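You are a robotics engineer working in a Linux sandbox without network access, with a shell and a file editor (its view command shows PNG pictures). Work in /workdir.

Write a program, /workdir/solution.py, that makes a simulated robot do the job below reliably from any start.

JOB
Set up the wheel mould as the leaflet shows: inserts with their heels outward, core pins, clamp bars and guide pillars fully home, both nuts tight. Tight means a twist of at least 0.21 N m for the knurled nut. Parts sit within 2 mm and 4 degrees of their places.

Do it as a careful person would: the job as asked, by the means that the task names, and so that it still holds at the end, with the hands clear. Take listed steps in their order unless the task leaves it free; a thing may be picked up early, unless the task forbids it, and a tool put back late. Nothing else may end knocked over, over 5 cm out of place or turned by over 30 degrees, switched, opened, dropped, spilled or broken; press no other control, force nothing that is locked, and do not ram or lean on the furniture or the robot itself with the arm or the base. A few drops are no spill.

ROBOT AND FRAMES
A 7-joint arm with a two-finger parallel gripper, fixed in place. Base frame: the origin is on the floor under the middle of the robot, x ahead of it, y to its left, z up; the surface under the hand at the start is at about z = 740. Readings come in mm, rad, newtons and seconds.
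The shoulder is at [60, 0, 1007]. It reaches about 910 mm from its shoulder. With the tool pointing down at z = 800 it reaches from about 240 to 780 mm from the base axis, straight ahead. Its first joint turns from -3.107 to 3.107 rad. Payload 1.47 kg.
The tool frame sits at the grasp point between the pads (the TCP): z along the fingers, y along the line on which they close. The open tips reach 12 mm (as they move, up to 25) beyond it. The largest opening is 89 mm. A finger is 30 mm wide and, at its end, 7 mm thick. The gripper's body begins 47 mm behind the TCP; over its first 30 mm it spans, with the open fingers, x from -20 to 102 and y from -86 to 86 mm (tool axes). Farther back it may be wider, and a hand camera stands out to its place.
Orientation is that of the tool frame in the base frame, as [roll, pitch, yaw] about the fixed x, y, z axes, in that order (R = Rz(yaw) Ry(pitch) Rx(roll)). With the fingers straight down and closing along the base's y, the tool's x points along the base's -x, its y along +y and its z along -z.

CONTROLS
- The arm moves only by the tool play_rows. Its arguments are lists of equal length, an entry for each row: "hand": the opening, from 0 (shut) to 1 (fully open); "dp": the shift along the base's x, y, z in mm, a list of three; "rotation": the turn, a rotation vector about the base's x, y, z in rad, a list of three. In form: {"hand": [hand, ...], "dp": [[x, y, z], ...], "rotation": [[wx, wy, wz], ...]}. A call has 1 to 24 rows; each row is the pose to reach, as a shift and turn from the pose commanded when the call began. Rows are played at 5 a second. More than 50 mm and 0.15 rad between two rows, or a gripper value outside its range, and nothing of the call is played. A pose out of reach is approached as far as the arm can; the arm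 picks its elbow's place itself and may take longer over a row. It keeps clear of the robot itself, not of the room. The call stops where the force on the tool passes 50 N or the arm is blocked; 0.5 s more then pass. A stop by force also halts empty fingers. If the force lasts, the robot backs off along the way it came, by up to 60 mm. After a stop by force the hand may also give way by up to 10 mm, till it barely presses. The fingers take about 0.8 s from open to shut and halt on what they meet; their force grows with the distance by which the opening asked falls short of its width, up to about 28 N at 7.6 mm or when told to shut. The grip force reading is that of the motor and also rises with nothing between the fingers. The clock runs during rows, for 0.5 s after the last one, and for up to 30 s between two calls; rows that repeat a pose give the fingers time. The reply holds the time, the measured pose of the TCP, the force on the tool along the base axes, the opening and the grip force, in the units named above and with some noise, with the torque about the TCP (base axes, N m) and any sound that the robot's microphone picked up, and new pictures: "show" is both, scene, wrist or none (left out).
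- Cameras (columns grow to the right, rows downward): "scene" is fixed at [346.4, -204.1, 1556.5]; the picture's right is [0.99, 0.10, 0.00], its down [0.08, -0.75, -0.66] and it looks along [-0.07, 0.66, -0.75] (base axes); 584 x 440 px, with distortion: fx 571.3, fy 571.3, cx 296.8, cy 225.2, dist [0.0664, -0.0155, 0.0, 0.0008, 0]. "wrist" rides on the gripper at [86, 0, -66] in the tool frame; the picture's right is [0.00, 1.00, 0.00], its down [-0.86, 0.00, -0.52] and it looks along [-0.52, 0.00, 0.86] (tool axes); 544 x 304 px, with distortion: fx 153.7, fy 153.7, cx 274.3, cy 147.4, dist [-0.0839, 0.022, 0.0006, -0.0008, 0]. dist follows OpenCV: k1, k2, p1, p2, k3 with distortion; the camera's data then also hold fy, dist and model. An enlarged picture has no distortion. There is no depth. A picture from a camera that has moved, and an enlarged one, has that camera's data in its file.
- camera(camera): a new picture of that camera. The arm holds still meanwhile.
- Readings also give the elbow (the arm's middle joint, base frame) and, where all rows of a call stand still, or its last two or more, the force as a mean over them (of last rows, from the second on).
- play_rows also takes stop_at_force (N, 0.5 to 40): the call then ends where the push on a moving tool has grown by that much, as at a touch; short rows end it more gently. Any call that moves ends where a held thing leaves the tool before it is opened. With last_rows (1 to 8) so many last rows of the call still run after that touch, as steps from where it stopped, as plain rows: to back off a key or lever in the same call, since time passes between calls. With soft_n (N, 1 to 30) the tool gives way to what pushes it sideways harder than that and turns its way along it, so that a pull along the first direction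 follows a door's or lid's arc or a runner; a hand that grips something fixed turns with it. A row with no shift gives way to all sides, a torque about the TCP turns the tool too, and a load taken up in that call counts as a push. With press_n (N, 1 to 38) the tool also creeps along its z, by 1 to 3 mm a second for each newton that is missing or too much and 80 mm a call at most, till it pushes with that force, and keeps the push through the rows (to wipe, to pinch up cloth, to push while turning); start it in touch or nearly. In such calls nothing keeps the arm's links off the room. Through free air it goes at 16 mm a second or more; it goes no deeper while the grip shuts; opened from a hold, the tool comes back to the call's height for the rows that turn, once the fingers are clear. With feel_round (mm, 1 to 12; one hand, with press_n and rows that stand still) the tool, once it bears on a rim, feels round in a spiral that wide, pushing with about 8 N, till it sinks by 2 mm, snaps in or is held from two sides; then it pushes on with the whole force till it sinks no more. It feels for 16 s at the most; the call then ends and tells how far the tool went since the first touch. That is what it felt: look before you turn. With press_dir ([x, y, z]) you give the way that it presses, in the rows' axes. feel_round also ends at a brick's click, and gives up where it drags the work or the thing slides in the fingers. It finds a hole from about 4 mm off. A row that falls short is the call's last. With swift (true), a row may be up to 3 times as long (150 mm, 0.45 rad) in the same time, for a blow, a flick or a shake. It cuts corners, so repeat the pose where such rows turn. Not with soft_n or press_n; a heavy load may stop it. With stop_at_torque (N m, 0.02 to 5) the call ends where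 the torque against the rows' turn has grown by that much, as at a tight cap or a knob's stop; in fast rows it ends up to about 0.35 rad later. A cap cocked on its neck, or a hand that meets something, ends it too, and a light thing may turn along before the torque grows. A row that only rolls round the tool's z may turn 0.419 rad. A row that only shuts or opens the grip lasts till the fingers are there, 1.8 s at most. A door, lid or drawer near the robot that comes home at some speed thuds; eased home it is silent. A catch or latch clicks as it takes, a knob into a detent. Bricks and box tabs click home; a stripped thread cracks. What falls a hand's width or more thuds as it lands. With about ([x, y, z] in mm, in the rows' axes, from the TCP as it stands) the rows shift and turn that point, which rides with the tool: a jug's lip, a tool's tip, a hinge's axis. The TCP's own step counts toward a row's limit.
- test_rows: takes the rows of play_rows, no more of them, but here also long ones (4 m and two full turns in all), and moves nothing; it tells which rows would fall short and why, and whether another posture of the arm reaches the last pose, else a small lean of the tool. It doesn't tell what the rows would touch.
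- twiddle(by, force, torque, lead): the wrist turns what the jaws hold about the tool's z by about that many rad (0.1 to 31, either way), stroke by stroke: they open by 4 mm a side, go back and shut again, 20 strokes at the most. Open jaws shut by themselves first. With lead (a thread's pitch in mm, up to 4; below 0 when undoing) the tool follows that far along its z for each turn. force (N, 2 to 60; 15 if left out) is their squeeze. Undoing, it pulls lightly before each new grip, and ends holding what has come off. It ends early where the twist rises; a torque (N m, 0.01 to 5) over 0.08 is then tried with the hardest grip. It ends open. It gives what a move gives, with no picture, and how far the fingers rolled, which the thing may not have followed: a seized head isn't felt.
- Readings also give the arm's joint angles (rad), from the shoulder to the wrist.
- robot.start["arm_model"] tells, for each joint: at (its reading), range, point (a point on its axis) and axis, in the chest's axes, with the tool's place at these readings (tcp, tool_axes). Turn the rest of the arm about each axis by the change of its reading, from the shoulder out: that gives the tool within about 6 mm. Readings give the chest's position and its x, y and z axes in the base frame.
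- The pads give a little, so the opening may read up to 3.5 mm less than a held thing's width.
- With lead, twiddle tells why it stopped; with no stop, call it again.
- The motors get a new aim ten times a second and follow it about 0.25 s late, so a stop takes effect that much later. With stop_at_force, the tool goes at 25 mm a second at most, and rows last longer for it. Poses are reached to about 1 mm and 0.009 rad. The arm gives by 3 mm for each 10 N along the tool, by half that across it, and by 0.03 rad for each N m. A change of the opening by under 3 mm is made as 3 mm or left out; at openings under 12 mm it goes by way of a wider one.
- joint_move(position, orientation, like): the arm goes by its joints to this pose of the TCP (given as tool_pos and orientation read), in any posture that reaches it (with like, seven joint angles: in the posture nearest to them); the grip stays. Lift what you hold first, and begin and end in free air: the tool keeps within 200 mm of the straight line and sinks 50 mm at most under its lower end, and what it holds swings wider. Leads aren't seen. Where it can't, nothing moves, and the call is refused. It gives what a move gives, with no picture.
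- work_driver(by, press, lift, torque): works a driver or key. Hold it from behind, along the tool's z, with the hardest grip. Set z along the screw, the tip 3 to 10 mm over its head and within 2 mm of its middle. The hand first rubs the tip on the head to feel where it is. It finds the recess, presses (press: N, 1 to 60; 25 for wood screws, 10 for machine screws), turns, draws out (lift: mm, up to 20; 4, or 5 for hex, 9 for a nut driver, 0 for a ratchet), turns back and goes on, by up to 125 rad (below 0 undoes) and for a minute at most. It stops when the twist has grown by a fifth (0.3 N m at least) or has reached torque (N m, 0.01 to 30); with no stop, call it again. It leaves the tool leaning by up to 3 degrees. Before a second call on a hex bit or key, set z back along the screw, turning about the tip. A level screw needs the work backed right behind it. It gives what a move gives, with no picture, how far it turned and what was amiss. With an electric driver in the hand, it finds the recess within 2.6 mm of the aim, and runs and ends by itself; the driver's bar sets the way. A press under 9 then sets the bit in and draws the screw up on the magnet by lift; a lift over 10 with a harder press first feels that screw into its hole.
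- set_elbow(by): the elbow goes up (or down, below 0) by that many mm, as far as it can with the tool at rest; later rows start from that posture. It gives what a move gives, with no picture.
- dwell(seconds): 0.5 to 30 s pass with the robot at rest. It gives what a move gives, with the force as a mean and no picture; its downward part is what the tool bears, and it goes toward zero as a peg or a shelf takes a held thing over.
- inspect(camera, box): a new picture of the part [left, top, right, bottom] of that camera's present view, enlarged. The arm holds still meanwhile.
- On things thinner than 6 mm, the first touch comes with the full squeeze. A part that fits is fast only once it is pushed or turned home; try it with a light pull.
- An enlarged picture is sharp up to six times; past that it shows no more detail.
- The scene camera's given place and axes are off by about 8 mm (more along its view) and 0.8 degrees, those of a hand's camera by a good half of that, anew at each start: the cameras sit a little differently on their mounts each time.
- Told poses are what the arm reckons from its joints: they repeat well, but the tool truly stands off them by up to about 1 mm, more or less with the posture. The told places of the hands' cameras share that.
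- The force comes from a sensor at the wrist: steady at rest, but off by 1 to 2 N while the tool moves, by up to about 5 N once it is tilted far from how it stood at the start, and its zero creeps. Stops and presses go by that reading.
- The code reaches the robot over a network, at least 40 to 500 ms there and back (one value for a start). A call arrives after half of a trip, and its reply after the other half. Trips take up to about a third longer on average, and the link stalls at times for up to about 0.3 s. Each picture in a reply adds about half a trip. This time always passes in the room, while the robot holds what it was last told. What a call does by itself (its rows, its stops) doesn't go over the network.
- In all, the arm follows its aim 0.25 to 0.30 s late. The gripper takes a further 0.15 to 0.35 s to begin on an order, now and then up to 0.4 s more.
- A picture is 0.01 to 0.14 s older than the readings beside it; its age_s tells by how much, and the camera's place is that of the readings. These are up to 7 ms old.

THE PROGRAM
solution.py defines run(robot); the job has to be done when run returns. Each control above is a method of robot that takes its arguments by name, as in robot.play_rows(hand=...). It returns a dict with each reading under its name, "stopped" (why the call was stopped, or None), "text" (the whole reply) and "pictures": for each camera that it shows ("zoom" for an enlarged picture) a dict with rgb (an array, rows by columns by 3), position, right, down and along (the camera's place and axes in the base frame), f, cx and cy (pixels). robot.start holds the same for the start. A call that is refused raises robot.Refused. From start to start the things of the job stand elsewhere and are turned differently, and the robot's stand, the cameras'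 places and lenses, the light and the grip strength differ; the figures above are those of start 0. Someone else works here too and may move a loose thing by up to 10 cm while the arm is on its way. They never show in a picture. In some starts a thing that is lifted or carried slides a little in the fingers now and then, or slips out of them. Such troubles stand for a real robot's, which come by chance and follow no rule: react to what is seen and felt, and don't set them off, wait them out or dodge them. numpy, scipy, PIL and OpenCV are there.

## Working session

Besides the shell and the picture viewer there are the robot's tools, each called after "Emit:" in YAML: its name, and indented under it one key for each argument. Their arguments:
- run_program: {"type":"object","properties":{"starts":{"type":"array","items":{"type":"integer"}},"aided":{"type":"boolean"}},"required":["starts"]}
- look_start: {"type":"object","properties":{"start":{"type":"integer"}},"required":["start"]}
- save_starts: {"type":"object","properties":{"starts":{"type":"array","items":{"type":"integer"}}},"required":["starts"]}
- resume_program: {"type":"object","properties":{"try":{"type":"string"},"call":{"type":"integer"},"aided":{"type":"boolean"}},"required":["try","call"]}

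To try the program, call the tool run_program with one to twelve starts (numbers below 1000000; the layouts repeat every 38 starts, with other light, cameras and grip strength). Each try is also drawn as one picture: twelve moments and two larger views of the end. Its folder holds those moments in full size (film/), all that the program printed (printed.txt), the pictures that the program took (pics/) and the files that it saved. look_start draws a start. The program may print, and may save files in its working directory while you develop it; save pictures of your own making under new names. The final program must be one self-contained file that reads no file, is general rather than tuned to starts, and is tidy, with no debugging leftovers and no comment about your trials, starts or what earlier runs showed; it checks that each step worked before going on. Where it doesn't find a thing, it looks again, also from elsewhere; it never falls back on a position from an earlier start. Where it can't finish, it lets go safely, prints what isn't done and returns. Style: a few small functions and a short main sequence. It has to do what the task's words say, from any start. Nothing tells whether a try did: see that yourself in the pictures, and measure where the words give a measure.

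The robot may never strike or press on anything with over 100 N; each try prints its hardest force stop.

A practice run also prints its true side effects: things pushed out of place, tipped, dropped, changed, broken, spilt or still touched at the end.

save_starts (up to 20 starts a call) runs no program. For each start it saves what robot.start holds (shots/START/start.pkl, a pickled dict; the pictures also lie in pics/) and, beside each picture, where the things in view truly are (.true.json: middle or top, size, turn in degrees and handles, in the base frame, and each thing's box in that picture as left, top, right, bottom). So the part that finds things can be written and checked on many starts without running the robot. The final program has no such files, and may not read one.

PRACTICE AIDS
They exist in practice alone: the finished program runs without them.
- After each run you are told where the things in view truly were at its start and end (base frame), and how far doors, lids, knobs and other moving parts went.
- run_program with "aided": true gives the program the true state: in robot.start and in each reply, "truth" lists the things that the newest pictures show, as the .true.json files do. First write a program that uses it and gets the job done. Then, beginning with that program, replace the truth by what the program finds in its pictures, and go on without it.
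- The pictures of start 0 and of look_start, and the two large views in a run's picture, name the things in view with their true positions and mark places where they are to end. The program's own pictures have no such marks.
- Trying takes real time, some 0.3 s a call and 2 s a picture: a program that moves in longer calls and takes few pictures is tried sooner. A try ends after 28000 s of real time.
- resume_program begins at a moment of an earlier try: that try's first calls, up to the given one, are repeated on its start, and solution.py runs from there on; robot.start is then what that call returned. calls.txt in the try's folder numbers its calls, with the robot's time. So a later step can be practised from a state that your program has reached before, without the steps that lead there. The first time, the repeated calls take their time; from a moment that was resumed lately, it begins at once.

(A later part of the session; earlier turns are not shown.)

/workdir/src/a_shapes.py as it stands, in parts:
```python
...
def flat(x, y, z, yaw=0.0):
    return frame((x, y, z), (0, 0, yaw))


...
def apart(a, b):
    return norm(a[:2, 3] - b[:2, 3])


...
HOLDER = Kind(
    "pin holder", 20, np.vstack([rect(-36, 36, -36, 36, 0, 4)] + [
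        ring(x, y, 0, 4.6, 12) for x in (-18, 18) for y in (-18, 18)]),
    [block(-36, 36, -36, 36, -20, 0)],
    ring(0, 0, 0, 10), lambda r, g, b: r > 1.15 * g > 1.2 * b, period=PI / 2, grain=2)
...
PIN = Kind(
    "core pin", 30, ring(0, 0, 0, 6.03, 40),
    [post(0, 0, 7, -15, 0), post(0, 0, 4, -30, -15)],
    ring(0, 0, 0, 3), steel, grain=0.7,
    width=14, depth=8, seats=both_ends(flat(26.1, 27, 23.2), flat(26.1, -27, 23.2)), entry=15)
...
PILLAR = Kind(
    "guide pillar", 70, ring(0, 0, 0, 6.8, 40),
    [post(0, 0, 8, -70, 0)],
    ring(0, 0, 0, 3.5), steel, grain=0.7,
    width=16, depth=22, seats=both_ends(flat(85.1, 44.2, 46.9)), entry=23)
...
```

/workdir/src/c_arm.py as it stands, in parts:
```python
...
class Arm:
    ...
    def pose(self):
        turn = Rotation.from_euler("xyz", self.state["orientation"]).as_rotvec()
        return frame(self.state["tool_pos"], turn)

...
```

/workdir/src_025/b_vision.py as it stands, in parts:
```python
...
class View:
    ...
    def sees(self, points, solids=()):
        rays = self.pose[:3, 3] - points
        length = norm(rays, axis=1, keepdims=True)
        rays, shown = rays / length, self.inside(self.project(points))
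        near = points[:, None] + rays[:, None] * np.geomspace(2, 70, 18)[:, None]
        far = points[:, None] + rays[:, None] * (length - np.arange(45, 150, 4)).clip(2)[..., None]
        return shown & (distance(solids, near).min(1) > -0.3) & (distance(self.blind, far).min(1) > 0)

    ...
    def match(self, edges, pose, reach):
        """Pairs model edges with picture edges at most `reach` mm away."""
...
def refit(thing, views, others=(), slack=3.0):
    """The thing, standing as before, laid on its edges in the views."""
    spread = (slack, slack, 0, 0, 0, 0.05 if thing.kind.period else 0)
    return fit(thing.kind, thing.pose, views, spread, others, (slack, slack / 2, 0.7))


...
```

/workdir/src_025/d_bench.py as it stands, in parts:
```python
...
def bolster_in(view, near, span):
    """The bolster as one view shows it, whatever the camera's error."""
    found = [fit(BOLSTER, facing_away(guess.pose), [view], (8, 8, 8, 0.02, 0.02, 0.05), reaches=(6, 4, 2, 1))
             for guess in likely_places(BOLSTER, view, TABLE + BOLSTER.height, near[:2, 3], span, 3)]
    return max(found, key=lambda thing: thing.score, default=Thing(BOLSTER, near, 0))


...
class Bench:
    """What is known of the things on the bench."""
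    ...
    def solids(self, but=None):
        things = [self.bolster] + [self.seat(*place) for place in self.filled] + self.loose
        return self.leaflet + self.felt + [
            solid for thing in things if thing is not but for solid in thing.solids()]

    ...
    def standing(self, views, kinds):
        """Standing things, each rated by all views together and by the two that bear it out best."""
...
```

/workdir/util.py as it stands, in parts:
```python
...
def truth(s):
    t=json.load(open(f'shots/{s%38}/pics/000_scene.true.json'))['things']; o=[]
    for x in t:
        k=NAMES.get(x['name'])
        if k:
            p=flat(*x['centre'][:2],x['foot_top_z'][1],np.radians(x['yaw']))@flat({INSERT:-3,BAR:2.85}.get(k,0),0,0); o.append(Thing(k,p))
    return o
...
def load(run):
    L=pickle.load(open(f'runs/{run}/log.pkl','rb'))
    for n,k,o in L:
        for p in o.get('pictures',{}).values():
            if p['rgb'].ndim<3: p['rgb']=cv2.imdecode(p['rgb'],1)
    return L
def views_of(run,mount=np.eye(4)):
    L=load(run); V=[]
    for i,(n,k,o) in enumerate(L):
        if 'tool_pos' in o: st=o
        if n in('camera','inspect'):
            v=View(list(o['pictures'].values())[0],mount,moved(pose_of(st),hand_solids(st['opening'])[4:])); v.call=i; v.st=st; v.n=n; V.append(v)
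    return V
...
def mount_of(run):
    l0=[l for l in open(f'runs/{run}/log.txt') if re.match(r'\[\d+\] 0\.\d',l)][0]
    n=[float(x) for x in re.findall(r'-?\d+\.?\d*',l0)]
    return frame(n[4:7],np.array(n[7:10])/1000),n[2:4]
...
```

View /workdir/v/a.png

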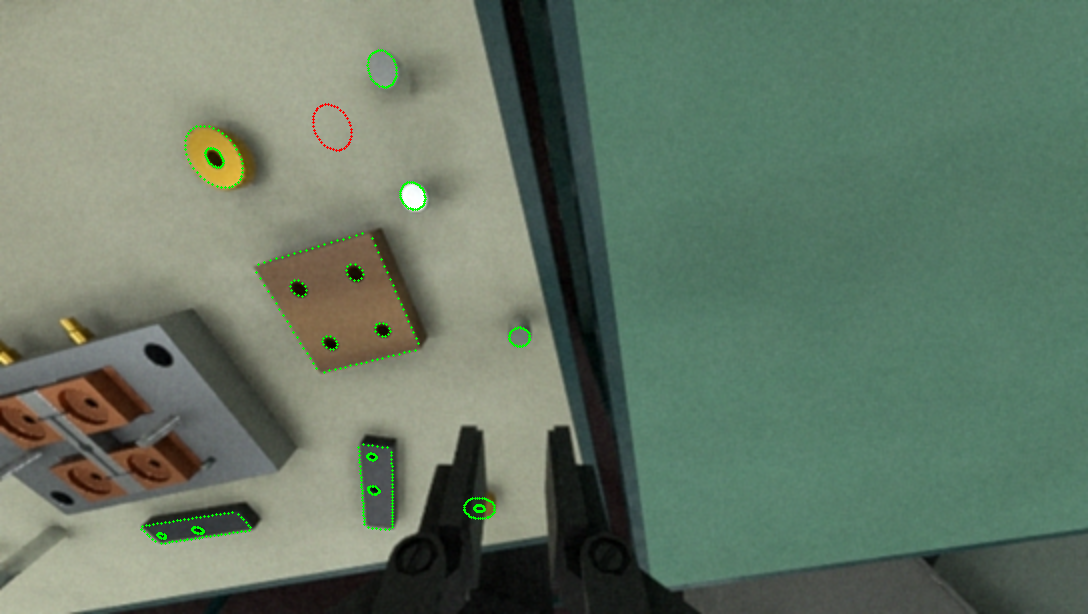

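```bash
cd /workdir && export OMP_NUM_THREADS=1 && cat > t24.py <<'E'
from util import *
LOG=lambda *a:None
exec(open('src/d_bench.py').read())
out=[]
for run in sys.argv[2:]:
  s=int(run.split('start')[1]); T=[t for t in truth(s)]
  m,bxy=mount_of(run); V=views_of(run,m)
  calls=[int(re.match(r'\[(\d+)\]',l).group(1)) for l in open(f'runs/{run}/log.txt') if ' survey ' in l]
  for n,c in enumerate(calls[:4]):
    tiles=[v for v in V if v.call<=c and v.n=='inspect'][-8:]
    B=Bench.__new__(Bench); B.leaflet=[]; B.filled=[]; B.loose=[]; B.felt=[]
    B.bolster=max((bolster_in(v,flat(*bxy,767.2),150) for v in tiles),key=lambda t:t.score)
    B.tint=np.median(np.vstack([t.rgb.reshape(-1,3) for t in tiles]),axis=0)
    cs=[t for t in B.standing(tiles,(PIN,PILLAR)) if t.kind is not HOLDER and t.score>0.55]
    for t in cs:
        real=any(o.kind is t.kind and apart(o.pose,t.pose)<6 for o in T)
        per=[(round(refit(t,[v],B.bolster.solids(),1.5).score,2) if v.sees(t.pose[None,:3,3])[0] else None) for v in tiles]
        out.append(dict(run=run,n=n,kind=t.kind.name,xy=t.pose[:3,3],score=t.score,real=real,per=per,cams=[v.pose[:3,3] for v in tiles]))
pickle.dump(out,open(sys.argv[1],'wb'))
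E
ls shots | head -50 | tr '\n' ' '; (python3 t24.py /tmp/g1.pkl 027_start116 027_start115 027_start118 027_start90 027_start94 027_start93 & python3 t24.py /tmp/g2.pkl 022_start84 022_start90 022_start86 022_start87 022_start88 022_start89 022_start91 022_start92 027_start95 027_start114 027_start117 027_start119; wait)
cat > t25.py <<'E'
import pickle,numpy as np
D=pickle.load(open('/tmp/g1.pkl','rb'))+pickle.load(open('/tmp/g2.pkl','rb'))
for d in D:
    if (not d['real'] and d['score']>0.6) or (d['real'] and d['score']<0.76): print(d['run'],d['n'],d['kind'][-3:],'REAL' if d['real'] else 'ghost',d['xy'][:2].round(),round(d['score'],2),' '.join('-' if p is None else '%.1f'%p for p in d['per']))
print(len(D),sum(d['real'] for d in D))
E
python3 t25.py
```

```text
0 1 10 11 12 13 14 15 16 17 18 19 2 3 4 5 6 7 8 9 027_start116 0 lar ghost [479. 729.] 0.71 - - 0.8 - - - 0.8 -
027_start116 0 lar ghost [448. 737.] 0.64 - 0.8 - - - - 0.5 -
027_start116 0 pin ghost [405. 827.] 0.69 - 0.8 - - - - - 0.7
027_start116 0 lar ghost [416. 773.] 0.62 - 0.7 - - - - 0.6 -
027_start116 0 lar ghost [604. 605.] 0.64 - - - 0.7 - 0.7 - -
027_start116 0 pin ghost [480. 763.] 0.62 - - 0.7 - - - 0.7 -
027_start116 0 lar ghost [621. 591.] 0.62 - - - 0.6 - 0.7 - -
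027_start116 0 pin ghost [521. 762.] 0.61 - - 0.6 - - - 0.8 -
027_start116 1 pin ghost [  77. 1008.] 0.66 0.9 - - - - - - -
027_start116 1 pin ghost [ 97. 987.] 0.68 0.9 - - - - - - -
027_start116 1 pin ghost [ 55. 953.] 0.64 - - - - - - - -
027_start116 1 pin ghost [488. 764.] 0.72 - 0.6 0.9 0.6 - 0.3 0.8 0.3
027_start116 1 pin REAL [267. 659.] 0.71 - 0.8 0.8 - - - 0.7 0.7
027_start116 1 pin ghost [415. 827.] 0.68 - 0.9 0.4 - - - 0.7 0.8
027_start116 1 lar ghost [402. 804.] 0.67 - 0.8 0.7 - - - 0.7 0.8
027_start116 1 lar ghost [165. 574.] 0.69 0.4 0.9 0.7 - - - 0.7 0.5
027_start116 1 lar ghost [468. 766.] 0.62 - 0.5 0.7 - - - 0.5 -
027_start116 2 lar REAL [157. 584.] 0.73 0.8 0.8 - - - - 1.0 0.8
027_start116 2 lar REAL [ 91. 650.] 0.71 0.9 - - - - - - 0.8
027_start116 2 lar ghost [622. 417.] 0.74 - - - 0.0 0.9 - - -
027_start116 2 lar ghost [686. 702.] 0.64 - - - 0.8 - - - -
027_start116 2 pin ghost [475. 762.] 0.68 - 0.7 0.7 - - - 0.8 0.6
027_start116 2 lar ghost [676. 699.] 0.6 - - - 0.8 - - - -
027_start116 2 lar ghost [704. 674.] 0.61 - - - 0.8 - - - -
027_start116 2 lar ghost [418. 773.] 0.6 - 0.8 - - - - 0.4 0.4
027_start116 2 lar ghost [631. 584.] 0.63 - - 0.8 0.5 - 0.6 - -
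027_start116 2 pin ghost [402. 828.] 0.65 0.6 0.5 - - - - 0.7 0.8
027_start116 2 pin ghost [437. 803.] 0.64 0.2 0.8 - - - - 0.3 0.7
027_start116 2 lar ghost [474. 749.] 0.68 - 0.5 0.4 - - - 0.8 0.8
027_start116 2 pin ghost [449. 792.] 0.69 - 0.5 - - - - 0.8 0.8
027_start116 2 pin ghost [681. 641.] 0.61 - - - 0.7 - 0.5 - -
027_start116 2 pin ghost [643. 663.] 0.64 - - 0.4 0.7 - 0.4 0.8 -
027_start116 2 pin ghost [487. 757.] 0.62 - 0.6 0.3 - - - 0.6 0.8
027_start116 2 pin ghost [605. 691.] 0.61 - - 0.7 0.4 - 0.6 0.7 -
027_start116 2 pin ghost [408. 776.] 0.62 0.3 0.8 - - - - 0.7 0.7
027_start116 2 pin ghost [464. 776.] 0.61 - 0.7 0.8 - - - 0.5 0.5
027_start116 2 pin ghost [485. 711.] 0.61 - 0.7 0.7 - - 0.6 0.6 0.7
027_start116 2 lar ghost [477. 742.] 0.63 - 0.5 0.8 - - - 0.7 0.4
027_start116 2 pin ghost [639. 672.] 0.62 - - 0.7 0.5 - 0.6 0.7 -
027_start116 3 pin ghost [-15. 725.] 0.61 0.6 - - - - - - 0.5
027_start116 3 lar ghost [621. 590.] 0.6 - - - 0.5 - 0.7 - -
027_start116 3 lar ghost [482. 728.] 0.62 - - 0.6 - - - 0.7 -
027_start116 3 lar ghost [416. 773.] 0.61 - 0.7 - - - - 0.5 -
027_start116 3 lar ghost [631. 611.] 0.66 - - - 0.7 - 0.6 - -
027_start116 3 pin ghost [480. 763.] 0.65 - - 0.7 - - - 0.7 -
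027_start116 3 pin ghost [486. 737.] 0.69 - - 0.7 - - - 0.6 -
027_start116 3 lar ghost [362. 796.] 0.61 - 0.6 - - - - - 0.6
027_start116 3 lar ghost [631. 580.] 0.62 - - - 0.7 - 0.7 - -
027_start116 3 lar ghost [604. 605.] 0.62 - - - 0.8 - 0.6 - -
027_start115 0 pin ghost [469. 729.] 0.89 - 0.9 - - - - - 0.9
027_start115 0 pin ghost [694. 466.] 0.67 - - - 0.8 - 0.6 - -
027_start115 0 pin ghost [547. 632.] 0.68 - - 0.6 - - - 0.8 -
027_start115 0 lar ghost [535. 578.] 0.69 - - 0.8 - - - 0.7 -
027_start115 0 pin ghost [476. 719.] 0.72 - 0.7 - - - - - 0.8
027_start115 0 pin ghost [581. 599.] 0.65 - - 0.5 - - - 0.8 -
027_start115 0 lar ghost [676. 428.] 0.6 - - - 0.5 0.7 - - -
027_start115 1 pin ghost [ 94. 909.] 0.75 1.0 - - - - - - -
027_start115 1 pin ghost [134. 870.] 0.71 0.9 - - - - - - -
027_start115 1 pin ghost [ 88. 790.] 0.64 0.9 - - - - - - -
027_start115 1 pin ghost [ 83. 890.] 0.7 - - - - - - - -
027_start115 1 pin ghost [114. 891.] 0.69 0.9 - - - - - - -
027_start115 1 lar ghost [ 45. 613.] 0.68 0.4 - - - - - - 0.9
027_start115 1 lar ghost [630. 438.] 0.72 - - - 0.7 0.6 0.9 - -
027_start115 1 pin ghost [ 86. 887.] 0.68 - - - - - - - -
027_start115 1 pin ghost [105. 899.] 0.62 0.8 - - - - - - -
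027_start115 1 pin ghost [540. 644.] 0.72 - 0.7 0.6 0.3 - 0.6 0.8 -
027_start115 1 pin ghost [673. 520.] 0.65 - - - 0.8 0.2 0.8 - -
027_start115 1 pin ghost [126. 878.] 0.6 0.8 - - - - - - -
027_start115 1 pin ghost [ 44. 612.] 0.65 0.4 0.5 - - - - - 0.8
027_start115 1 lar ghost [524. 627.] 0.62 - - 0.5 - - 0.7 0.6 -
027_start115 1 lar ghost [120. 833.] 0.66 0.9 - - - - - - -
027_start115 1 lar ghost [ 72. 742.] 0.62 0.8 - - - - - - 0.4
027_start115 1 pin ghost [632. 560.] 0.69 - - 0.6 0.8 - 0.7 0.5 -
027_start115 1 lar ghost [648. 458.] 0.71 - - - 0.7 0.8 0.7 - -
027_start115 1 lar ghost [653. 452.] 0.71 - - - 0.7 0.7 0.8 - -
027_start115 1 lar ghost [635. 429.] 0.61 - - - 0.7 0.7 0.4 - -
027_start115 1 lar ghost [475. 649.] 0.61 - 0.5 0.7 - - - 0.5 -
027_start115 1 lar ghost [641. 423.] 0.67 - - - 0.7 0.5 0.7 - -
027_start115 1 lar ghost [517. 643.] 0.69 - - 0.6 - - - 0.7 -
027_start115 1 pin ghost [638. 583.] 0.7 - - 0.8 0.6 - 0.6 0.6 -
027_start115 2 pin ghost [480. 677.] 0.62 0.0 0.5 - - - - 0.2 0.9
027_start115 2 lar ghost [707. 530.] 0.67 - - - 0.5 - 0.9 - -
027_start115 2 lar ghost [713. 498.] 0.61 - - - 0.8 - 0.5 - -
027_start115 2 lar ghost [713. 519.] 0.65 - - - 0.5 - 0.9 - -
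027_start115 2 pin ghost [471. 719.] 0.78 - 0.8 - - - - 0.7 0.9
027_start115 2 pin ghost [812. 471.] 0.66 - - - - - 0.8 - -
027_start115 2 pin ghost [508. 675.] 0.62 - 0.6 0.3 - - - 0.8 0.7
027_start115 2 lar ghost [437. 700.] 0.66 0.8 0.6 - - - - - 0.8
027_start115 2 pin ghost [493. 690.] 0.71 - 0.8 - - - - 0.5 0.7
027_start115 2 pin ghost [703. 449.] 0.65 - - 0.7 0.2 0.8 0.7 - -
027_start115 2 pin ghost [612. 478.] 0.64 - - 0.8 0.5 0.6 0.6 0.7 -
027_start115 2 lar ghost [699. 519.] 0.63 - - - 0.8 - 0.5 - -
027_start115 2 pin ghost [808. 486.] 0.64 - - - - - 0.8 - -
027_start115 2 lar ghost [601. 546.] 0.72 - - 0.5 - - 0.7 0.9 -
027_start115 2 pin ghost [511. 708.] 0.62 - 0.2 - - - - 0.3 0.7
027_start115 2 lar ghost [719. 508.] 0.74 - - - 0.8 - 0.8 - -
027_start115 2 pin ghost [526. 585.] 0.63 - 0.5 0.8 - - 0.5 0.7 -
027_start115 2 lar ghost [581. 565.] 0.61 - - 0.5 - - 0.6 0.8 -
027_start115 2 pin ghost [527. 641.] 0.72 - 0.8 0.7 - - - 0.7 0.3
027_start115 2 pin ghost [539. 631.] 0.65 - 0.7 0.6 - - - 0.4 0.8
027_start115 2 pin ghost [466. 665.] 0.62 0.6 0.7 - - - - 0.6 0.7
027_start115 2 lar ghost [525. 603.] 0.67 - 0.6 0.7 - - - 0.8 -
027_start115 2 lar ghost [549. 704.] 0.6 - - - - - - - 0.8
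027_start118 0 lar ghost [407. 662.] 0.62 - - 0.6 - - 0.6 0.8 -
027_start118 0 pin ghost [453. 669.] 0.66 - - 0.8 - - 0.7 0.8 -
027_start118 0 lar ghost [576. 483.] 0.6 - - - 0.5 0.7 - - -
027_start118 0 lar ghost [589. 501.] 0.64 - - - 0.8 0.7 - - -
027_start118 0 pin ghost [583. 533.] 0.64 - - - 0.7 0.8 - - -
027_start118 0 pin ghost [526. 625.] 0.62 - - - 0.6 - 0.6 - -
027_start118 0 pin ghost [381. 695.] 0.6 - 0.5 0.7 - - 0.5 0.7 -
027_start118 0 pin ghost [410. 722.] 0.62 - 0.5 0.7 - - - 0.7 -
027_start118 0 pin ghost [593. 522.] 0.61 - - - 0.6 0.7 - - -
027_start118 0 pin ghost [377. 749.] 0.62 - 0.7 - - - - 0.6 -
027_start118 1 pin ghost [ 27. 984.] 0.73 1.0 - - - - - - -
027_start118 1 pin ghost [459. 669.] 0.74 - - 0.9 0.4 - 0.3 1.0 -
027_start118 1 pin ghost [   7. 1005.] 0.66 0.9 - - - - - - -
027_start118 1 lar ghost [ -0. 926.] 0.75 - - - - - - - -
027_start118 1 pin ghost [418. 726.] 0.65 - 0.5 0.9 0.6 - 0.7 0.6 0.8
027_start118 1 pin ghost [  0. 981.] 0.66 0.9 - - - - - - -
027_start118 1 lar ghost [ 13. 943.] 0.62 0.8 - - - - - - -
027_start118 1 pin ghost [553. 526.] 0.7 - - - 0.8 0.8 0.7 - -
027_start118 1 pin ghost [385. 751.] 0.65 - 0.6 0.5 - - 0.8 0.7 0.5
027_start118 1 lar ghost [555. 499.] 0.63 - - - 0.5 0.7 0.6 - -
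027_start118 1 pin ghost [505. 648.] 0.6 - - 0.5 0.3 0.5 0.7 0.8 -
027_start118 1 pin ghost [601. 523.] 0.61 - - - 0.6 0.7 0.7 - -
027_start118 1 pin ghost [622. 500.] 0.64 - - - 0.7 0.6 0.4 - -
027_start118 1 pin ghost [559. 523.] 0.66 - - - 0.4 0.7 0.7 - -
027_start90 0 pin ghost [233. 529.] 0.62 - 0.7 - - - - 0.2 0.9
027_start90 0 pin ghost [675. 536.] 0.65 - - - 0.9 0.6 0.5 - -
027_start90 0 pin ghost [719. 568.] 0.61 - - - 0.2 - 0.8 - -
027_start90 0 lar ghost [487. 708.] 0.64 - - - - - - 0.8 -
027_start90 0 pin ghost [521. 721.] 0.68 - - 0.8 - - - 0.5 -
027_start90 0 pin ghost [683. 604.] 0.73 - - - 0.8 - 0.7 - -
027_start90 0 lar ghost [689. 503.] 0.77 - - - 0.8 - - - -
027_start90 0 lar ghost [702. 492.] 0.71 - - - 0.7 0.7 - - -
027_start90 0 pin ghost [492. 690.] 0.65 - 0.7 0.7 - - - 0.6 -
027_start90 0 pin ghost [565. 670.] 0.64 - - 0.8 - - - 0.7 -
027_start90 0 pin ghost [531. 725.] 0.62 - - 0.7 - - - 0.8 -
027_start90 0 lar ghost [573. 619.] 0.61 - - 0.8 - - 0.6 - -
027_start90 0 pin ghost [566. 621.] 0.61 - - 0.6 - - 0.6 - -
027_start90 0 pin ghost [693. 611.] 0.63 - - - 0.5 - 0.7 - -
027_start90 1 lar ghost [ 99. 934.] 0.69 - - - - - - - -
027_start90 1 pin ghost [575. 671.] 0.79 - - 0.9 0.4 - 0.6 0.9 -
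027_start90 1 pin ghost [114. 965.] 0.69 0.9 - - - - - - -
027_start90 1 pin ghost [134. 945.] 0.71 0.9 - - - - - - -
027_start90 1 pin ghost [104. 974.] 0.66 0.9 - - - - - - -
027_start90 1 lar ghost [670. 512.] 0.69 - - - 0.5 0.6 0.9 - -
027_start90 1 pin ghost [107. 943.] 0.6 0.8 - - - - - - -
027_start90 1 lar ghost [119. 907.] 0.63 0.8 - - - - - - -
027_start90 1 pin ghost [528. 727.] 0.69 - 0.8 0.8 0.6 - 0.4 0.8 0.8
027_start90 1 lar ghost [564. 630.] 0.76 - - 0.8 0.7 - 0.4 0.8 -
027_start90 1 pin ghost [713. 512.] 0.68 - - - 0.7 0.8 0.7 - -
027_start90 1 pin ghost [558. 702.] 0.68 - 0.7 0.7 0.7 - 0.6 0.7 -
027_start90 1 lar ghost [698. 491.] 0.62 - - - 0.7 0.7 0.5 - -
027_start90 1 lar ghost [ 41. 674.] 0.61 0.8 - - - - - - 0.4
027_start90 1 lar ghost [532. 615.] 0.62 - - 0.7 0.4 - 0.7 0.6 -
027_start90 1 pin ghost [566. 622.] 0.62 - - 0.6 0.6 - 0.7 0.4 -
027_start90 1 lar ghost [494. 684.] 0.67 - 0.3 0.7 0.9 - 0.5 0.7 -
027_start90 1 lar ghost [557. 659.] 0.73 - - 0.8 0.6 - 0.8 0.7 -
027_start90 1 pin ghost [491. 690.] 0.6 - 0.7 0.6 0.6 - 0.5 0.7 0.5
027_start90 2 pin ghost [498. 706.] 0.62 - 0.5 0.6 - - - 0.9 0.7
027_start90 2 pin ghost [562. 669.] 0.74 - 0.7 0.6 - - 0.7 0.9 0.7
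027_start90 2 pin ghost [710. 567.] 0.74 - - - 0.8 - 0.8 - -
027_start90 2 pin ghost [556. 814.] 0.67 - 0.9 0.7 - - - - 0.4
027_start90 2 lar ghost [722. 626.] 0.62 - - - 0.8 - - - -
027_start90 2 lar ghost [704. 492.] 0.71 - - - 0.7 0.8 0.6 - -
027_start90 2 lar ghost [782. 576.] 0.64 - - - - - 0.9 - -
027_start90 2 pin ghost [758. 669.] 0.77 - - - 0.8 - - 0.7 -
027_start90 2 pin ghost [672. 605.] 0.75 - - 0.8 0.8 - 0.8 0.5 -
027_start90 2 pin ghost [515. 723.] 0.68 - 0.5 0.8 - - - 0.7 0.8
027_start90 2 lar ghost [574. 619.] 0.66 - - 0.8 - - 0.6 0.8 -
027_start90 2 pin ghost [553. 688.] 0.67 - 0.2 0.8 - - - 0.7 0.8
027_start90 2 lar ghost [496. 686.] 0.76 - 0.6 0.9 - - - 0.6 0.8
027_start90 2 pin ghost [525. 712.] 0.72 - 0.8 0.8 - - - 0.7 0.8
027_start90 2 pin ghost [725. 524.] 0.71 - - - 0.8 0.7 0.7 - -
027_start90 2 pin ghost [677. 524.] 0.61 - - 0.6 0.4 0.6 0.7 - -
027_start90 2 lar ghost [482. 679.] 0.65 - 0.7 - - - - 0.5 0.6
027_start90 2 lar ghost [506. 677.] 0.62 - 0.7 0.6 - - - 0.7 0.6
027_start90 2 pin ghost [710. 506.] 0.71 - - 0.7 0.8 0.8 0.8 - -
027_start90 2 pin ghost [491. 690.] 0.74 - 0.7 0.8 - - - 0.7 0.7
027_start90 2 pin ghost [669. 532.] 0.62 - - 0.6 0.6 0.3 0.8 - -
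027_start90 2 pin ghost [538. 699.] 0.68 - 0.5 0.4 - - - 0.7 0.9
027_start90 2 pin ghost [490. 736.] 0.75 - 0.8 0.7 - - - 0.8 0.7
027_start90 2 lar ghost [664. 555.] 0.65 - - 0.5 0.7 - 0.8 - -
027_start90 2 lar ghost [714. 512.] 0.65 - - - 0.7 0.7 0.5 - -
027_start90 2 lar ghost [686. 508.] 0.7 - - - 0.6 0.8 0.7 - -
027_start90 2 pin ghost [521. 711.] 0.66 - 0.7 0.6 - - - 0.6 0.9
027_start90 2 pin ghost [762. 537.] 0.61 - - - 0.8 0.3 0.6 - -
027_start90 2 pin ghost [736. 514.] 0.65 - - - 0.8 0.7 0.6 - -
027_start90 2 pin ghost [481. 745.] 0.7 0.8 0.8 0.9 - - - 0.7 0.7
027_start90 2 lar ghost [742. 493.] 0.61 - - - 0.6 0.7 0.6 - -
027_start90 2 lar ghost [624. 608.] 0.61 - - 0.4 0.7 - 0.6 0.6 -
027_start90 2 pin ghost [492. 711.] 0.61 - 0.8 0.5 - - - 0.8 0.4
027_start90 2 pin ghost [551. 683.] 0.68 - 0.6 0.7 - - 0.8 0.7 0.5
027_start90 2 lar ghost [501. 682.] 0.65 - 0.6 0.7 - - - 0.7 0.7
027_start90 2 lar ghost [708. 487.] 0.6 - - - 0.7 0.5 0.7 - -
027_start90 3 pin ghost [235. 529.] 0.64 - 0.7 - - - - 0.3 -
027_start90 3 pin ghost [719. 569.] 0.66 - - - 0.2 - 0.9 - -
027_start90 3 pin ghost [675. 536.] 0.65 - - - 0.8 0.5 0.5 - -
027_start90 3 pin ghost [557. 673.] 0.68 - - 0.8 - - - 0.6 -
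027_start90 3 pin ghost [682. 605.] 0.72 - - - 0.7 - 0.7 - -
027_start90 3 lar ghost [701. 492.] 0.7 - - - 0.7 0.7 - - -
027_start90 3 lar ghost [689. 503.] 0.77 - - - 0.7 - - - -
027_start90 3 pin ghost [520. 721.] 0.65 - - 0.7 - - - 0.6 -
027_start90 3 lar ghost [573. 619.] 0.6 - - 0.8 - - 0.5 - -
027_start90 3 pin ghost [544. 674.] 0.62 - - 0.4 - - - 0.7 -
027_start90 3 lar ghost [457. 716.] 0.62 - 0.6 - - - - 0.8 -
027_start90 3 pin ghost [565. 671.] 0.68 - - 0.8 - - - 0.7 -
027_start90 3 lar ghost [520. 645.] 0.61 - - 0.6 - - - 0.6 -
027_start90 3 pin ghost [492. 690.] 0.66 - 0.6 0.8 - - - 0.7 -
027_start94 0 pin ghost [738. 421.] 0.69 - - - - 0.9 - - -
027_start94 0 pin ghost [619. 442.] 0.68 - - - 0.8 0.5 - - -
027_start94 0 pin ghost [652. 451.] 0.7 - - - 0.7 0.8 - - -
027_start94 0 pin ghost [619. 504.] 0.76 - - - 0.7 0.7 0.8 - -
027_start94 0 pin ghost [443. 602.] 0.62 - 0.6 0.7 - - 0.6 0.8 -
027_start94 0 pin ghost [688. 422.] 0.64 - - - 0.6 0.7 - - -
027_start94 0 pin ghost [497. 561.] 0.64 - 0.7 0.9 - - 0.6 0.3 -
027_start94 0 lar ghost [406. 573.] 0.61 - 0.7 0.9 - - 0.5 0.1 -
027_start94 0 pin ghost [483. 567.] 0.6 - 0.6 0.7 - - 0.5 0.6 -
027_start94 1 pin ghost [ 53. 828.] 0.75 1.0 - - - - - - -
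027_start94 1 pin ghost [ 99. 909.] 0.71 0.9 - - - - - - -
027_start94 1 pin ghost [ 47. 930.] 0.69 - - - - - - - -
027_start94 1 pin ghost [ 78. 930.] 0.69 0.9 - - - - - - -
027_start94 1 pin ghost [ 51. 926.] 0.68 0.9 - - - - - - -
027_start94 1 pin ghost [ 70. 938.] 0.67 0.9 - - - - - - -
027_start94 1 pin ghost [502. 557.] 0.75 - - 0.9 0.7 - 0.6 0.8 -
027_start94 1 pin ghost [ 53. 954.] 0.68 1.0 - - - - - - -
027_start94 1 pin ghost [ 61. 947.] 0.62 0.8 - - - - - - -
027_start94 1 lar ghost [ 84. 871.] 0.62 0.8 - - - - - - -
027_start94 1 pin ghost [452. 608.] 0.7 - 0.7 0.8 0.7 - 0.3 0.7 -
027_start94 1 lar ghost [530. 619.] 0.62 - - 0.0 0.9 - 0.4 0.7 -
027_start94 1 pin ghost [659. 422.] 0.67 - - - 0.7 0.8 0.6 - -
027_start94 1 lar ghost [ 57. 868.] 0.67 - - - - - - - -
027_start94 1 pin ghost [615. 551.] 0.65 - - 0.9 0.8 0.5 0.3 0.0 -
027_start94 1 pin ghost [622. 441.] 0.72 - - - 0.7 0.7 0.8 - -
027_start94 1 pin ghost [489. 568.] 0.66 - - 0.6 0.6 - 0.8 0.4 -
027_start94 1 lar ghost [434. 562.] 0.62 - 0.4 0.7 0.7 - 0.6 0.7 -
027_start94 1 lar ghost [624. 419.] 0.65 - - - 0.7 0.8 0.5 - -
027_start94 1 lar ghost [495. 533.] 0.76 - - 0.7 0.9 - 0.7 0.7 -
027_start94 1 lar ghost [424. 557.] 0.65 - 0.5 0.5 0.7 - 0.4 0.7 -
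027_start94 1 pin ghost [500. 517.] 0.6 - - 0.7 0.7 0.5 0.6 0.5 -
027_start94 1 lar ghost [606. 463.] 0.74 - - - 0.7 0.7 0.8 - -
027_start94 1 pin ghost [413. 623.] 0.63 - 0.7 0.9 0.4 - 0.7 0.7 0.5
027_start94 1 pin ghost [391. 643.] 0.64 - 0.6 0.3 - - 0.7 0.3 0.2
027_start94 1 pin ghost [697. 424.] 0.69 - - - 0.7 0.7 0.8 - -
027_start94 1 lar ghost [429. 569.] 0.61 - 0.7 0.6 0.8 - 0.5 0.6 -
027_start94 1 pin ghost [401. 636.] 0.62 - 0.6 0.7 0.8 - 0.5 0.7 0.4
027_start94 1 pin ghost [480. 581.] 0.64 - 0.5 0.6 0.6 - 0.6 0.7 -
027_start94 1 pin ghost [419. 576.] 0.64 - 0.7 0.6 0.6 - 0.6 0.7 -
027_start94 2 pin ghost [724. 550.] 0.64 - - - 0.9 - 0.3 - -
027_start94 2 pin ghost [781. 482.] 0.71 - - - - 0.5 0.9 - -
027_start94 2 pin ghost [528. 553.] 0.62 - 0.5 0.6 - - 0.3 0.8 -
027_start94 2 pin ghost [769. 494.] 0.74 - - - - 0.9 0.7 - -
027_start94 2 pin ghost [615. 437.] 0.72 - - 0.6 0.8 0.8 0.8 - -
027_start94 2 pin ghost [390. 614.] 0.63 - 0.5 0.5 - - - 0.5 0.8
027_start94 2 pin ghost [619. 434.] 0.69 - - 0.7 0.6 0.6 0.8 - -
027_start94 2 pin ghost [729. 420.] 0.61 - - - 0.5 0.8 0.6 - -
027_start94 2 pin ghost [488. 555.] 0.66 - 0.7 0.8 - - 0.5 0.8 -
027_start94 2 pin ghost [434. 589.] 0.6 - 0.6 0.4 - - 0.4 0.6 0.8
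027_start94 2 pin ghost [656. 440.] 0.64 - - 0.7 0.5 0.7 0.5 - -
027_start94 2 lar ghost [711. 487.] 0.68 - - - 0.7 - 0.8 - -
027_start94 2 pin ghost [505. 576.] 0.64 - 0.7 0.5 - - 0.8 0.7 -
027_start94 2 pin ghost [804. 468.] 0.71 - - - - 0.7 0.7 - -
027_start94 2 pin ghost [511. 566.] 0.71 - 0.8 0.5 - - 0.7 0.5 -
027_start94 2 lar ghost [733. 470.] 0.6 - - - 0.8 0.6 0.5 - -
027_start94 2 pin ghost [477. 567.] 0.63 - 0.7 0.8 - - 0.7 0.5 -
027_start94 2 pin ghost [421. 623.] 0.68 - 0.8 0.9 - - - 0.5 0.7
027_start94 2 lar ghost [692. 406.] 0.61 - - - 0.6 0.7 - - -
027_start94 2 pin ghost [502. 531.] 0.62 - 0.7 0.3 - - 0.6 0.7 -
027_start94 2 pin ghost [811. 473.] 0.66 - - - - 0.8 0.6 - -
027_start94 2 pin ghost [399. 621.] 0.68 - 0.7 0.8 - - - 0.6 0.6
027_start94 2 pin ghost [687. 443.] 0.6 - - 0.7 0.1 0.7 0.7 - -
027_start93 0 pin ghost [449. 732.] 0.66 - 0.5 0.4 - - 0.2 1.0 -
027_start93 0 pin ghost [639. 604.] 0.74 - - - 0.9 - - - -
027_start93 0 lar ghost [501. 675.] 0.62 - - 0.5 - - 0.8 - -
027_start93 0 lar ghost [424. 702.] 0.63 - 0.5 0.8 - - 0.4 0.8 -
027_start93 0 pin ghost [406. 735.] 0.64 - 0.8 0.7 - - 0.8 0.6 -
027_start93 0 pin ghost [523. 708.] 0.68 - - 0.7 - - 0.8 - -
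027_start93 0 lar ghost [566. 662.] 0.6 - - - 0.5 - 0.7 - -
027_start93 0 pin ghost [610. 643.] 0.61 - - - 0.6 - 0.6 - -
027_start93 0 lar ghost [606. 640.] 0.74 - - - 0.8 - 0.8 - -
022_start84 0 lar REAL [187. 543.] 0.75 0.7 1.0 - - - - 1.0 0.8
022_start84 0 pin REAL [420. 603.] 0.76 - 0.8 0.9 - - 0.9 0.8 -
022_start84 0 lar ghost [642. 562.] 0.68 - - - 0.8 - 0.6 - -
022_start84 0 pin ghost [587. 668.] 0.66 - - 0.7 - - - 0.8 -
022_start84 0 lar ghost [581. 608.] 0.61 - - 0.7 - - 0.6 - -
022_start84 1 pin ghost [ 89. 860.] 0.74 1.0 - - - - - - -
022_start84 1 pin ghost [ 85. 921.] 0.75 1.0 - - - - - - -
022_start84 1 lar ghost [ 92. 871.] 0.71 0.9 - - - - - - -
022_start84 1 pin ghost [114. 962.] 0.71 0.9 - - - - - - -
022_start84 1 lar ghost [ 73. 814.] 0.65 - - - - - - - 0.4
022_start84 1 pin ghost [133. 941.] 0.66 0.9 - - - - - - -
022_start84 1 pin ghost [ 60. 851.] 0.65 0.8 - - - - - - -
022_start84 1 pin ghost [  3. 907.] 0.61 - - - - - - - -
022_start84 1 pin ghost [103. 943.] 0.62 0.8 - - - - - - -
022_start84 1 pin ghost [100. 974.] 0.6 0.8 - - - - - - -
022_start84 1 pin ghost [ 45. 683.] 0.6 0.5 0.3 - - - - - 0.8
022_start84 1 pin ghost [685. 576.] 0.66 - - - 0.4 0.7 0.8 - -
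022_start90 0 lar ghost [487. 708.] 0.81 - - - - - - 0.9 -
022_start90 0 pin ghost [720. 569.] 0.65 - - - - - 0.9 - -
022_start90 0 pin ghost [671. 610.] 0.66 - - - 0.6 - 0.8 - -
022_start90 0 pin ghost [675. 536.] 0.68 - - - 0.8 0.6 0.6 - -
022_start90 0 pin ghost [682. 605.] 0.71 - - - 0.8 - 0.7 - -
022_start90 0 pin ghost [521. 721.] 0.64 - - 0.8 - - - 0.5 -
022_start90 0 pin ghost [501. 739.] 0.73 - 0.8 - - - - 0.7 -
022_start90 0 lar ghost [689. 503.] 0.73 - - - 0.8 - - - -
022_start90 0 lar ghost [666. 557.] 0.66 - - - 0.7 - 0.7 - -
022_start90 0 pin ghost [531. 725.] 0.62 - - 0.7 - - - 0.7 -
022_start90 0 lar ghost [702. 492.] 0.66 - - - 0.6 0.7 - - -
022_start90 0 lar ghost [573. 619.] 0.65 - - 0.8 - - 0.5 - -
022_start90 0 pin ghost [565. 670.] 0.68 - - 0.8 - - - 0.7 -
022_start90 0 pin ghost [516. 722.] 0.65 - - 0.6 - - - 0.7 -
022_start90 0 pin ghost [492. 690.] 0.61 - 0.6 0.6 - - - 0.7 -
022_start90 0 pin ghost [694. 610.] 0.71 - - - 0.6 - 0.8 - -
022_start90 0 lar ghost [500. 683.] 0.6 - - - - - - 0.6 -
022_start90 1 pin ghost [107. 940.] 0.68 0.9 - - - - - - -
022_start90 1 pin ghost [105. 972.] 0.66 0.8 - - - - - - -
022_start90 1 pin ghost [114. 964.] 0.71 0.9 - - - - - - -
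022_start90 1 pin ghost [134. 944.] 0.69 0.9 - - - - - - -
022_start90 1 lar ghost [100. 933.] 0.73 - - - - - - - -
022_start90 1 pin ghost [575. 671.] 0.77 - - 0.9 0.5 - 0.7 1.0 -
022_start90 1 lar ghost [565. 630.] 0.72 - - 0.7 0.6 - 0.6 0.8 -
022_start90 1 lar ghost [102. 917.] 0.75 - - - - - - - -
022_start90 1 pin ghost [528. 727.] 0.73 - 0.7 0.8 0.8 - 0.7 0.9 0.7
022_start90 1 lar ghost [745. 491.] 0.65 - - - - 0.9 - - -
022_start90 1 lar ghost [670. 512.] 0.71 - - - 0.5 0.6 0.8 - -
022_start90 1 pin ghost [496. 758.] 0.63 - 0.6 0.8 0.6 - - 0.3 0.4
022_start90 1 lar ghost [697. 491.] 0.63 - - - 0.5 0.8 0.7 - -
022_start90 1 lar ghost [497. 680.] 0.68 - 0.6 0.8 0.7 - 0.5 0.5 -
022_start90 1 pin ghost [493. 746.] 0.8 - 0.7 0.8 0.8 - 0.6 0.8 0.6
022_start90 1 pin ghost [102. 945.] 0.67 - - - - - - - -
022_start90 1 pin ghost [492. 690.] 0.62 - 0.6 0.6 0.6 - 0.6 0.7 0.4
022_start90 1 lar ghost [557. 660.] 0.67 - - 0.8 0.5 - 0.6 0.6 -
022_start90 1 lar ghost [494. 688.] 0.65 - 0.7 0.7 - - 0.6 0.5 -
022_start90 1 pin ghost [558. 702.] 0.62 - - 0.6 0.7 - 0.4 0.7 -
022_start90 2 pin ghost [499. 706.] 0.62 - 0.4 0.7 - - - 0.9 0.4
022_start90 2 lar ghost [564. 639.] 0.8 - 0.8 0.7 - - 0.7 0.9 -
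022_start90 2 lar ghost [487. 708.] 0.83 - 0.6 0.9 - - - 0.9 0.7
022_start90 2 pin ghost [573. 663.] 0.75 - 0.8 0.6 - - 0.7 0.7 0.9
022_start90 2 lar ghost [557. 660.] 0.73 - 0.6 0.6 - - - 0.8 -
022_start90 2 pin ghost [525. 713.] 0.75 - 0.8 0.8 - - - 0.5 0.7
022_start90 2 lar ghost [500. 688.] 0.67 - 0.7 0.7 - - - 0.7 0.3
022_start90 2 pin ghost [759. 670.] 0.7 - - - 0.8 - - 0.7 -
022_start90 2 lar ghost [704. 492.] 0.69 - - - 0.6 0.8 0.7 - -
022_start90 2 pin ghost [491. 735.] 0.73 - 0.7 0.7 - - - 0.8 0.8
022_start90 2 lar ghost [493. 668.] 0.63 - 0.1 0.8 - - - 0.6 0.7
022_start90 2 lar ghost [510. 670.] 0.68 - 0.5 0.8 - - - 0.6 0.5
022_start90 2 lar ghost [709. 487.] 0.77 - - - 0.8 0.5 0.6 - -
022_start90 2 pin ghost [556. 814.] 0.71 - 1.0 0.8 - - - - 0.2
022_start90 2 lar ghost [708. 517.] 0.73 - - - 0.7 0.9 0.7 - -
022_start90 2 pin ghost [556. 686.] 0.68 - 0.6 0.8 - - - 0.6 0.8
022_start90 2 lar ghost [782. 576.] 0.62 - - - - - 0.8 - -
022_start90 2 pin ghost [562. 670.] 0.74 - 0.8 0.6 - - 0.8 0.8 0.7
022_start90 2 lar ghost [575. 619.] 0.71 - - 0.8 - - 0.5 0.8 -
022_start90 2 pin ghost [672. 605.] 0.74 - - 0.7 0.7 - 0.9 0.4 -
022_start90 2 pin ghost [736. 513.] 0.73 - - - 0.8 0.8 0.6 - -
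022_start90 2 pin ghost [566. 622.] 0.7 - 0.6 0.7 - - 0.6 0.8 -
022_start90 2 pin ghost [471. 738.] 0.62 0.5 0.4 - - - - 0.6 0.7
022_start90 2 pin ghost [616. 761.] 0.63 - - 0.8 - - - 0.6 0.0
022_start90 2 lar ghost [643. 602.] 0.77 - - 0.8 0.6 - 0.8 - -
022_start90 2 pin ghost [705. 510.] 0.71 - - 0.7 0.8 0.8 0.8 - -
022_start90 2 lar ghost [482. 679.] 0.63 - 0.7 0.9 - - - 0.3 0.4
022_start90 2 pin ghost [725. 524.] 0.7 - - - 0.7 0.7 0.7 - -
022_start90 2 pin ghost [539. 699.] 0.65 - 0.4 0.3 - - - 0.8 0.8
022_start90 2 lar ghost [506. 676.] 0.65 - 0.7 0.6 - - - 0.6 0.7
022_start90 2 pin ghost [492. 690.] 0.72 - 0.6 0.8 - - - 0.7 0.8
022_start90 2 pin ghost [493. 711.] 0.64 - 0.8 0.4 - - - 0.7 0.4
022_start90 2 pin ghost [480. 745.] 0.73 0.8 0.8 0.8 - - - 0.7 0.5
022_start90 2 pin ghost [551. 683.] 0.65 - 0.6 0.7 - - 0.7 0.7 0.6
022_start90 2 lar ghost [743. 493.] 0.63 - - - 0.7 0.6 0.6 - -
022_start90 2 lar ghost [686. 509.] 0.7 - - 1.0 0.6 0.6 0.7 - -
022_start90 3 pin ghost [719. 568.] 0.65 - - - 0.2 - 0.9 - -
022_start90 3 pin ghost [675. 536.] 0.69 - - - 0.9 0.6 0.6 - -
022_start90 3 pin ghost [682. 605.] 0.71 - - - 0.8 - 0.7 - -
022_start90 3 pin ghost [520. 721.] 0.62 - - 0.8 - - - 0.5 -
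022_start90 3 lar ghost [665. 556.] 0.64 - - - 0.7 - 0.8 - -
022_start90 3 pin ghost [565. 671.] 0.72 - - 0.8 - - - 0.7 -
022_start90 3 pin ghost [492. 690.] 0.66 - 0.6 0.7 - - - 0.7 -
022_start90 3 pin ghost [502. 736.] 0.66 - 0.7 - - - - 0.8 -
022_start90 3 lar ghost [702. 492.] 0.7 - - - 0.7 0.7 - - -
022_start90 3 lar ghost [689. 503.] 0.75 - - - 0.7 - - - -
022_start90 3 lar ghost [520. 644.] 0.61 - - 0.6 - - - 0.7 -
022_start90 3 lar ghost [457. 717.] 0.61 - 0.6 - - - - 0.7 -
022_start86 0 lar ghost [841. 262.] 0.72 - 0.6 - - - - 0.8 -
022_start86 0 pin ghost [830. 109.] 0.64 - - 0.8 - - 0.6 - -
022_start86 0 pin ghost [832.  74.] 0.64 - - 0.7 0.8 - 0.6 - -
022_start86 0 lar ghost [839.  26.] 0.69 - - - 0.6 - 0.8 - -
022_start86 0 pin ghost [830. 248.] 0.65 - 0.6 0.8 - - - 0.5 -
022_start86 1 pin ghost [675. 650.] 0.74 1.0 - - - - - - -
022_start86 1 pin ghost [766. 706.] 0.71 0.9 - - - - - - -
022_start86 1 pin ghost [765. 676.] 0.72 0.9 - - - - - - -
022_start86 1 lar ghost [726. 656.] 0.6 0.8 - - - - - - -
022_start86 1 pin ghost [744. 722.] 0.65 - - - - - - - -
022_start86 1 pin ghost [648. 665.] 0.75 0.9 - - - - - - -
022_start86 1 pin ghost [525. 562.] 0.66 0.7 0.5 - - - - - 0.7
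022_start86 1 lar ghost [809. 362.] 0.65 - 0.5 - - - - 0.5 0.5
022_start87 0 pin ghost [753. 162.] 0.62 - - 0.8 - - 0.5 0.6 -
022_start87 0 lar ghost [705. -26.] 0.66 - - - 0.7 0.7 - - -
022_start87 0 lar ghost [718.  30.] 0.66 - - - 0.6 - 0.7 - -
022_start87 0 lar ghost [727. 140.] 0.62 - - 0.8 - - 0.5 - -
022_start87 0 lar ghost [731. 204.] 0.62 - - 0.5 - - - 0.8 -
022_start87 0 pin ghost [725. 150.] 0.61 - - 0.6 - - 0.6 0.8 -
022_start87 0 pin ghost [715. -48.] 0.66 - - - 0.7 0.7 - - -
022_start87 0 pin ghost [725. -17.] 0.67 - - - 0.5 0.7 0.8 - -
022_start87 0 pin ghost [722. -22.] 0.64 - - - 0.4 0.7 0.7 - -
022_start88 0 lar REAL [138. 379.] 0.7 - 0.7 0.8 - - 0.8 0.8 -
022_start88 0 lar ghost [356. 680.] 0.64 - 0.6 - - - - 0.8 -
022_start88 0 lar ghost [285. 716.] 0.6 - 0.7 - - - - 0.4 0.7
022_start88 0 pin ghost [264. 762.] 0.62 0.4 0.4 - - - - - 0.6
022_start89 0 pin ghost [415. 687.] 0.63 - - 0.5 - - - 0.9 -
022_start89 0 pin ghost [337. 806.] 0.81 - 0.8 - - - - - 0.8
022_start89 0 pin ghost [412. 707.] 0.61 - - 0.6 - - - 0.8 -
022_start89 0 pin ghost [447. 673.] 0.64 - - 0.6 - - - 0.7 -
022_start89 0 pin ghost [342. 796.] 0.62 - 0.7 - - - - - 0.8
022_start89 0 pin ghost [558. 539.] 0.61 - - - 0.7 - 0.5 - -
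022_start89 0 pin ghost [398. 716.] 0.62 - - 0.7 - - - 0.7 -
022_start91 0 pin ghost [550. 539.] 0.69 - - 0.4 0.8 - 0.6 - -
022_start91 0 lar ghost [657. 533.] 0.63 - - - - - 0.8 - -
022_start91 0 pin ghost [325. 760.] 0.61 0.6 0.8 - - - - 0.8 0.7
022_start91 0 pin ghost [318. 770.] 0.63 0.5 - - - - - - 0.5
022_start92 0 pin ghost [673. 422.] 0.62 - - - 0.4 0.9 - - -
022_start92 0 pin ghost [539. 638.] 0.61 - - 0.6 - - - 0.8 -
022_start92 0 lar ghost [692. 378.] 0.61 - - - 0.5 0.8 - - -
022_start92 0 pin ghost [535. 658.] 0.62 - - 0.5 - - - 0.7 -
022_start92 0 pin ghost [520. 667.] 0.61 - - 0.7 - - - 0.6 -
022_start92 0 pin ghost [732. 394.] 0.64 - - - 0.8 0.6 - - -
022_start92 0 pin ghost [701. 429.] 0.64 - - - 0.6 0.7 - - -
027_start95 0 lar REAL [137. 445.] 0.69 0.8 0.8 - - - - 0.7 0.8
027_start95 0 pin ghost [480. 594.] 0.65 - 0.3 0.7 - - - 0.7 -
027_start95 0 pin ghost [529. 548.] 0.69 - - 0.7 - - - 0.7 -
027_start114 0 pin ghost [586. 493.] 0.63 - - - 0.6 - 0.8 - -
027_start114 0 lar ghost [546. 434.] 0.63 - - 0.5 0.4 0.5 0.8 - -
027_start114 0 lar ghost [456. 627.] 0.64 - - 0.7 - - - 0.6 -
027_start114 0 lar ghost [431. 613.] 0.65 - - 0.6 - - - 0.7 -
027_start114 0 pin ghost [588. 441.] 0.62 - - - 0.4 0.6 0.7 - -
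027_start114 0 pin ghost [458. 637.] 0.73 - - 0.8 - - - 0.7 -
027_start114 0 pin ghost [476. 630.] 0.68 - - 0.8 - - - 0.7 -
027_start114 0 pin ghost [459. 663.] 0.67 - - 0.7 - - - 0.6 -
027_start114 0 pin ghost [580. 436.] 0.62 - - 0.6 0.6 0.6 0.6 - -
027_start114 0 pin ghost [591. 425.] 0.64 - - - 0.8 0.6 0.6 - -
027_start117 0 pin ghost [ 683. -125.] 0.65 - - - 0.8 0.5 - - -
027_start117 0 pin ghost [682. -90.] 0.68 - - - 0.4 0.8 0.7 - -
027_start117 0 pin ghost [ 706. -123.] 0.61 - - - 0.5 0.6 0.8 - -
027_start117 0 pin ghost [ 706. -117.] 0.61 - - - 0.5 0.6 0.7 - -
027_start117 0 pin ghost [695. 153.] 0.62 - 0.5 0.8 - - - 0.6 -
027_start117 0 lar ghost [ 689. -169.] 0.64 - - - - 0.5 - - -
027_start119 0 pin ghost [342. 708.] 0.66 0.5 0.7 - - - - - 0.9
027_start119 0 lar ghost [345. 662.] 0.74 - 0.7 - - - - - 0.8
027_start119 0 lar ghost [408. 597.] 0.74 - 0.8 - - - - 0.7 -
027_start119 0 pin ghost [503. 464.] 0.61 - - 0.8 - - 0.5 - -
027_start119 0 pin ghost [348. 698.] 0.64 0.7 0.7 - - - - - 0.7
027_start119 0 lar ghost [412. 585.] 0.63 - 0.7 - - - - 0.7 -
027_start119 0 pin ghost [375. 669.] 0.65 - 0.6 - - - - 0.6 0.6
027_start119 0 pin ghost [409. 625.] 0.63 - 0.6 - - - - 0.6 -
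865 172
```

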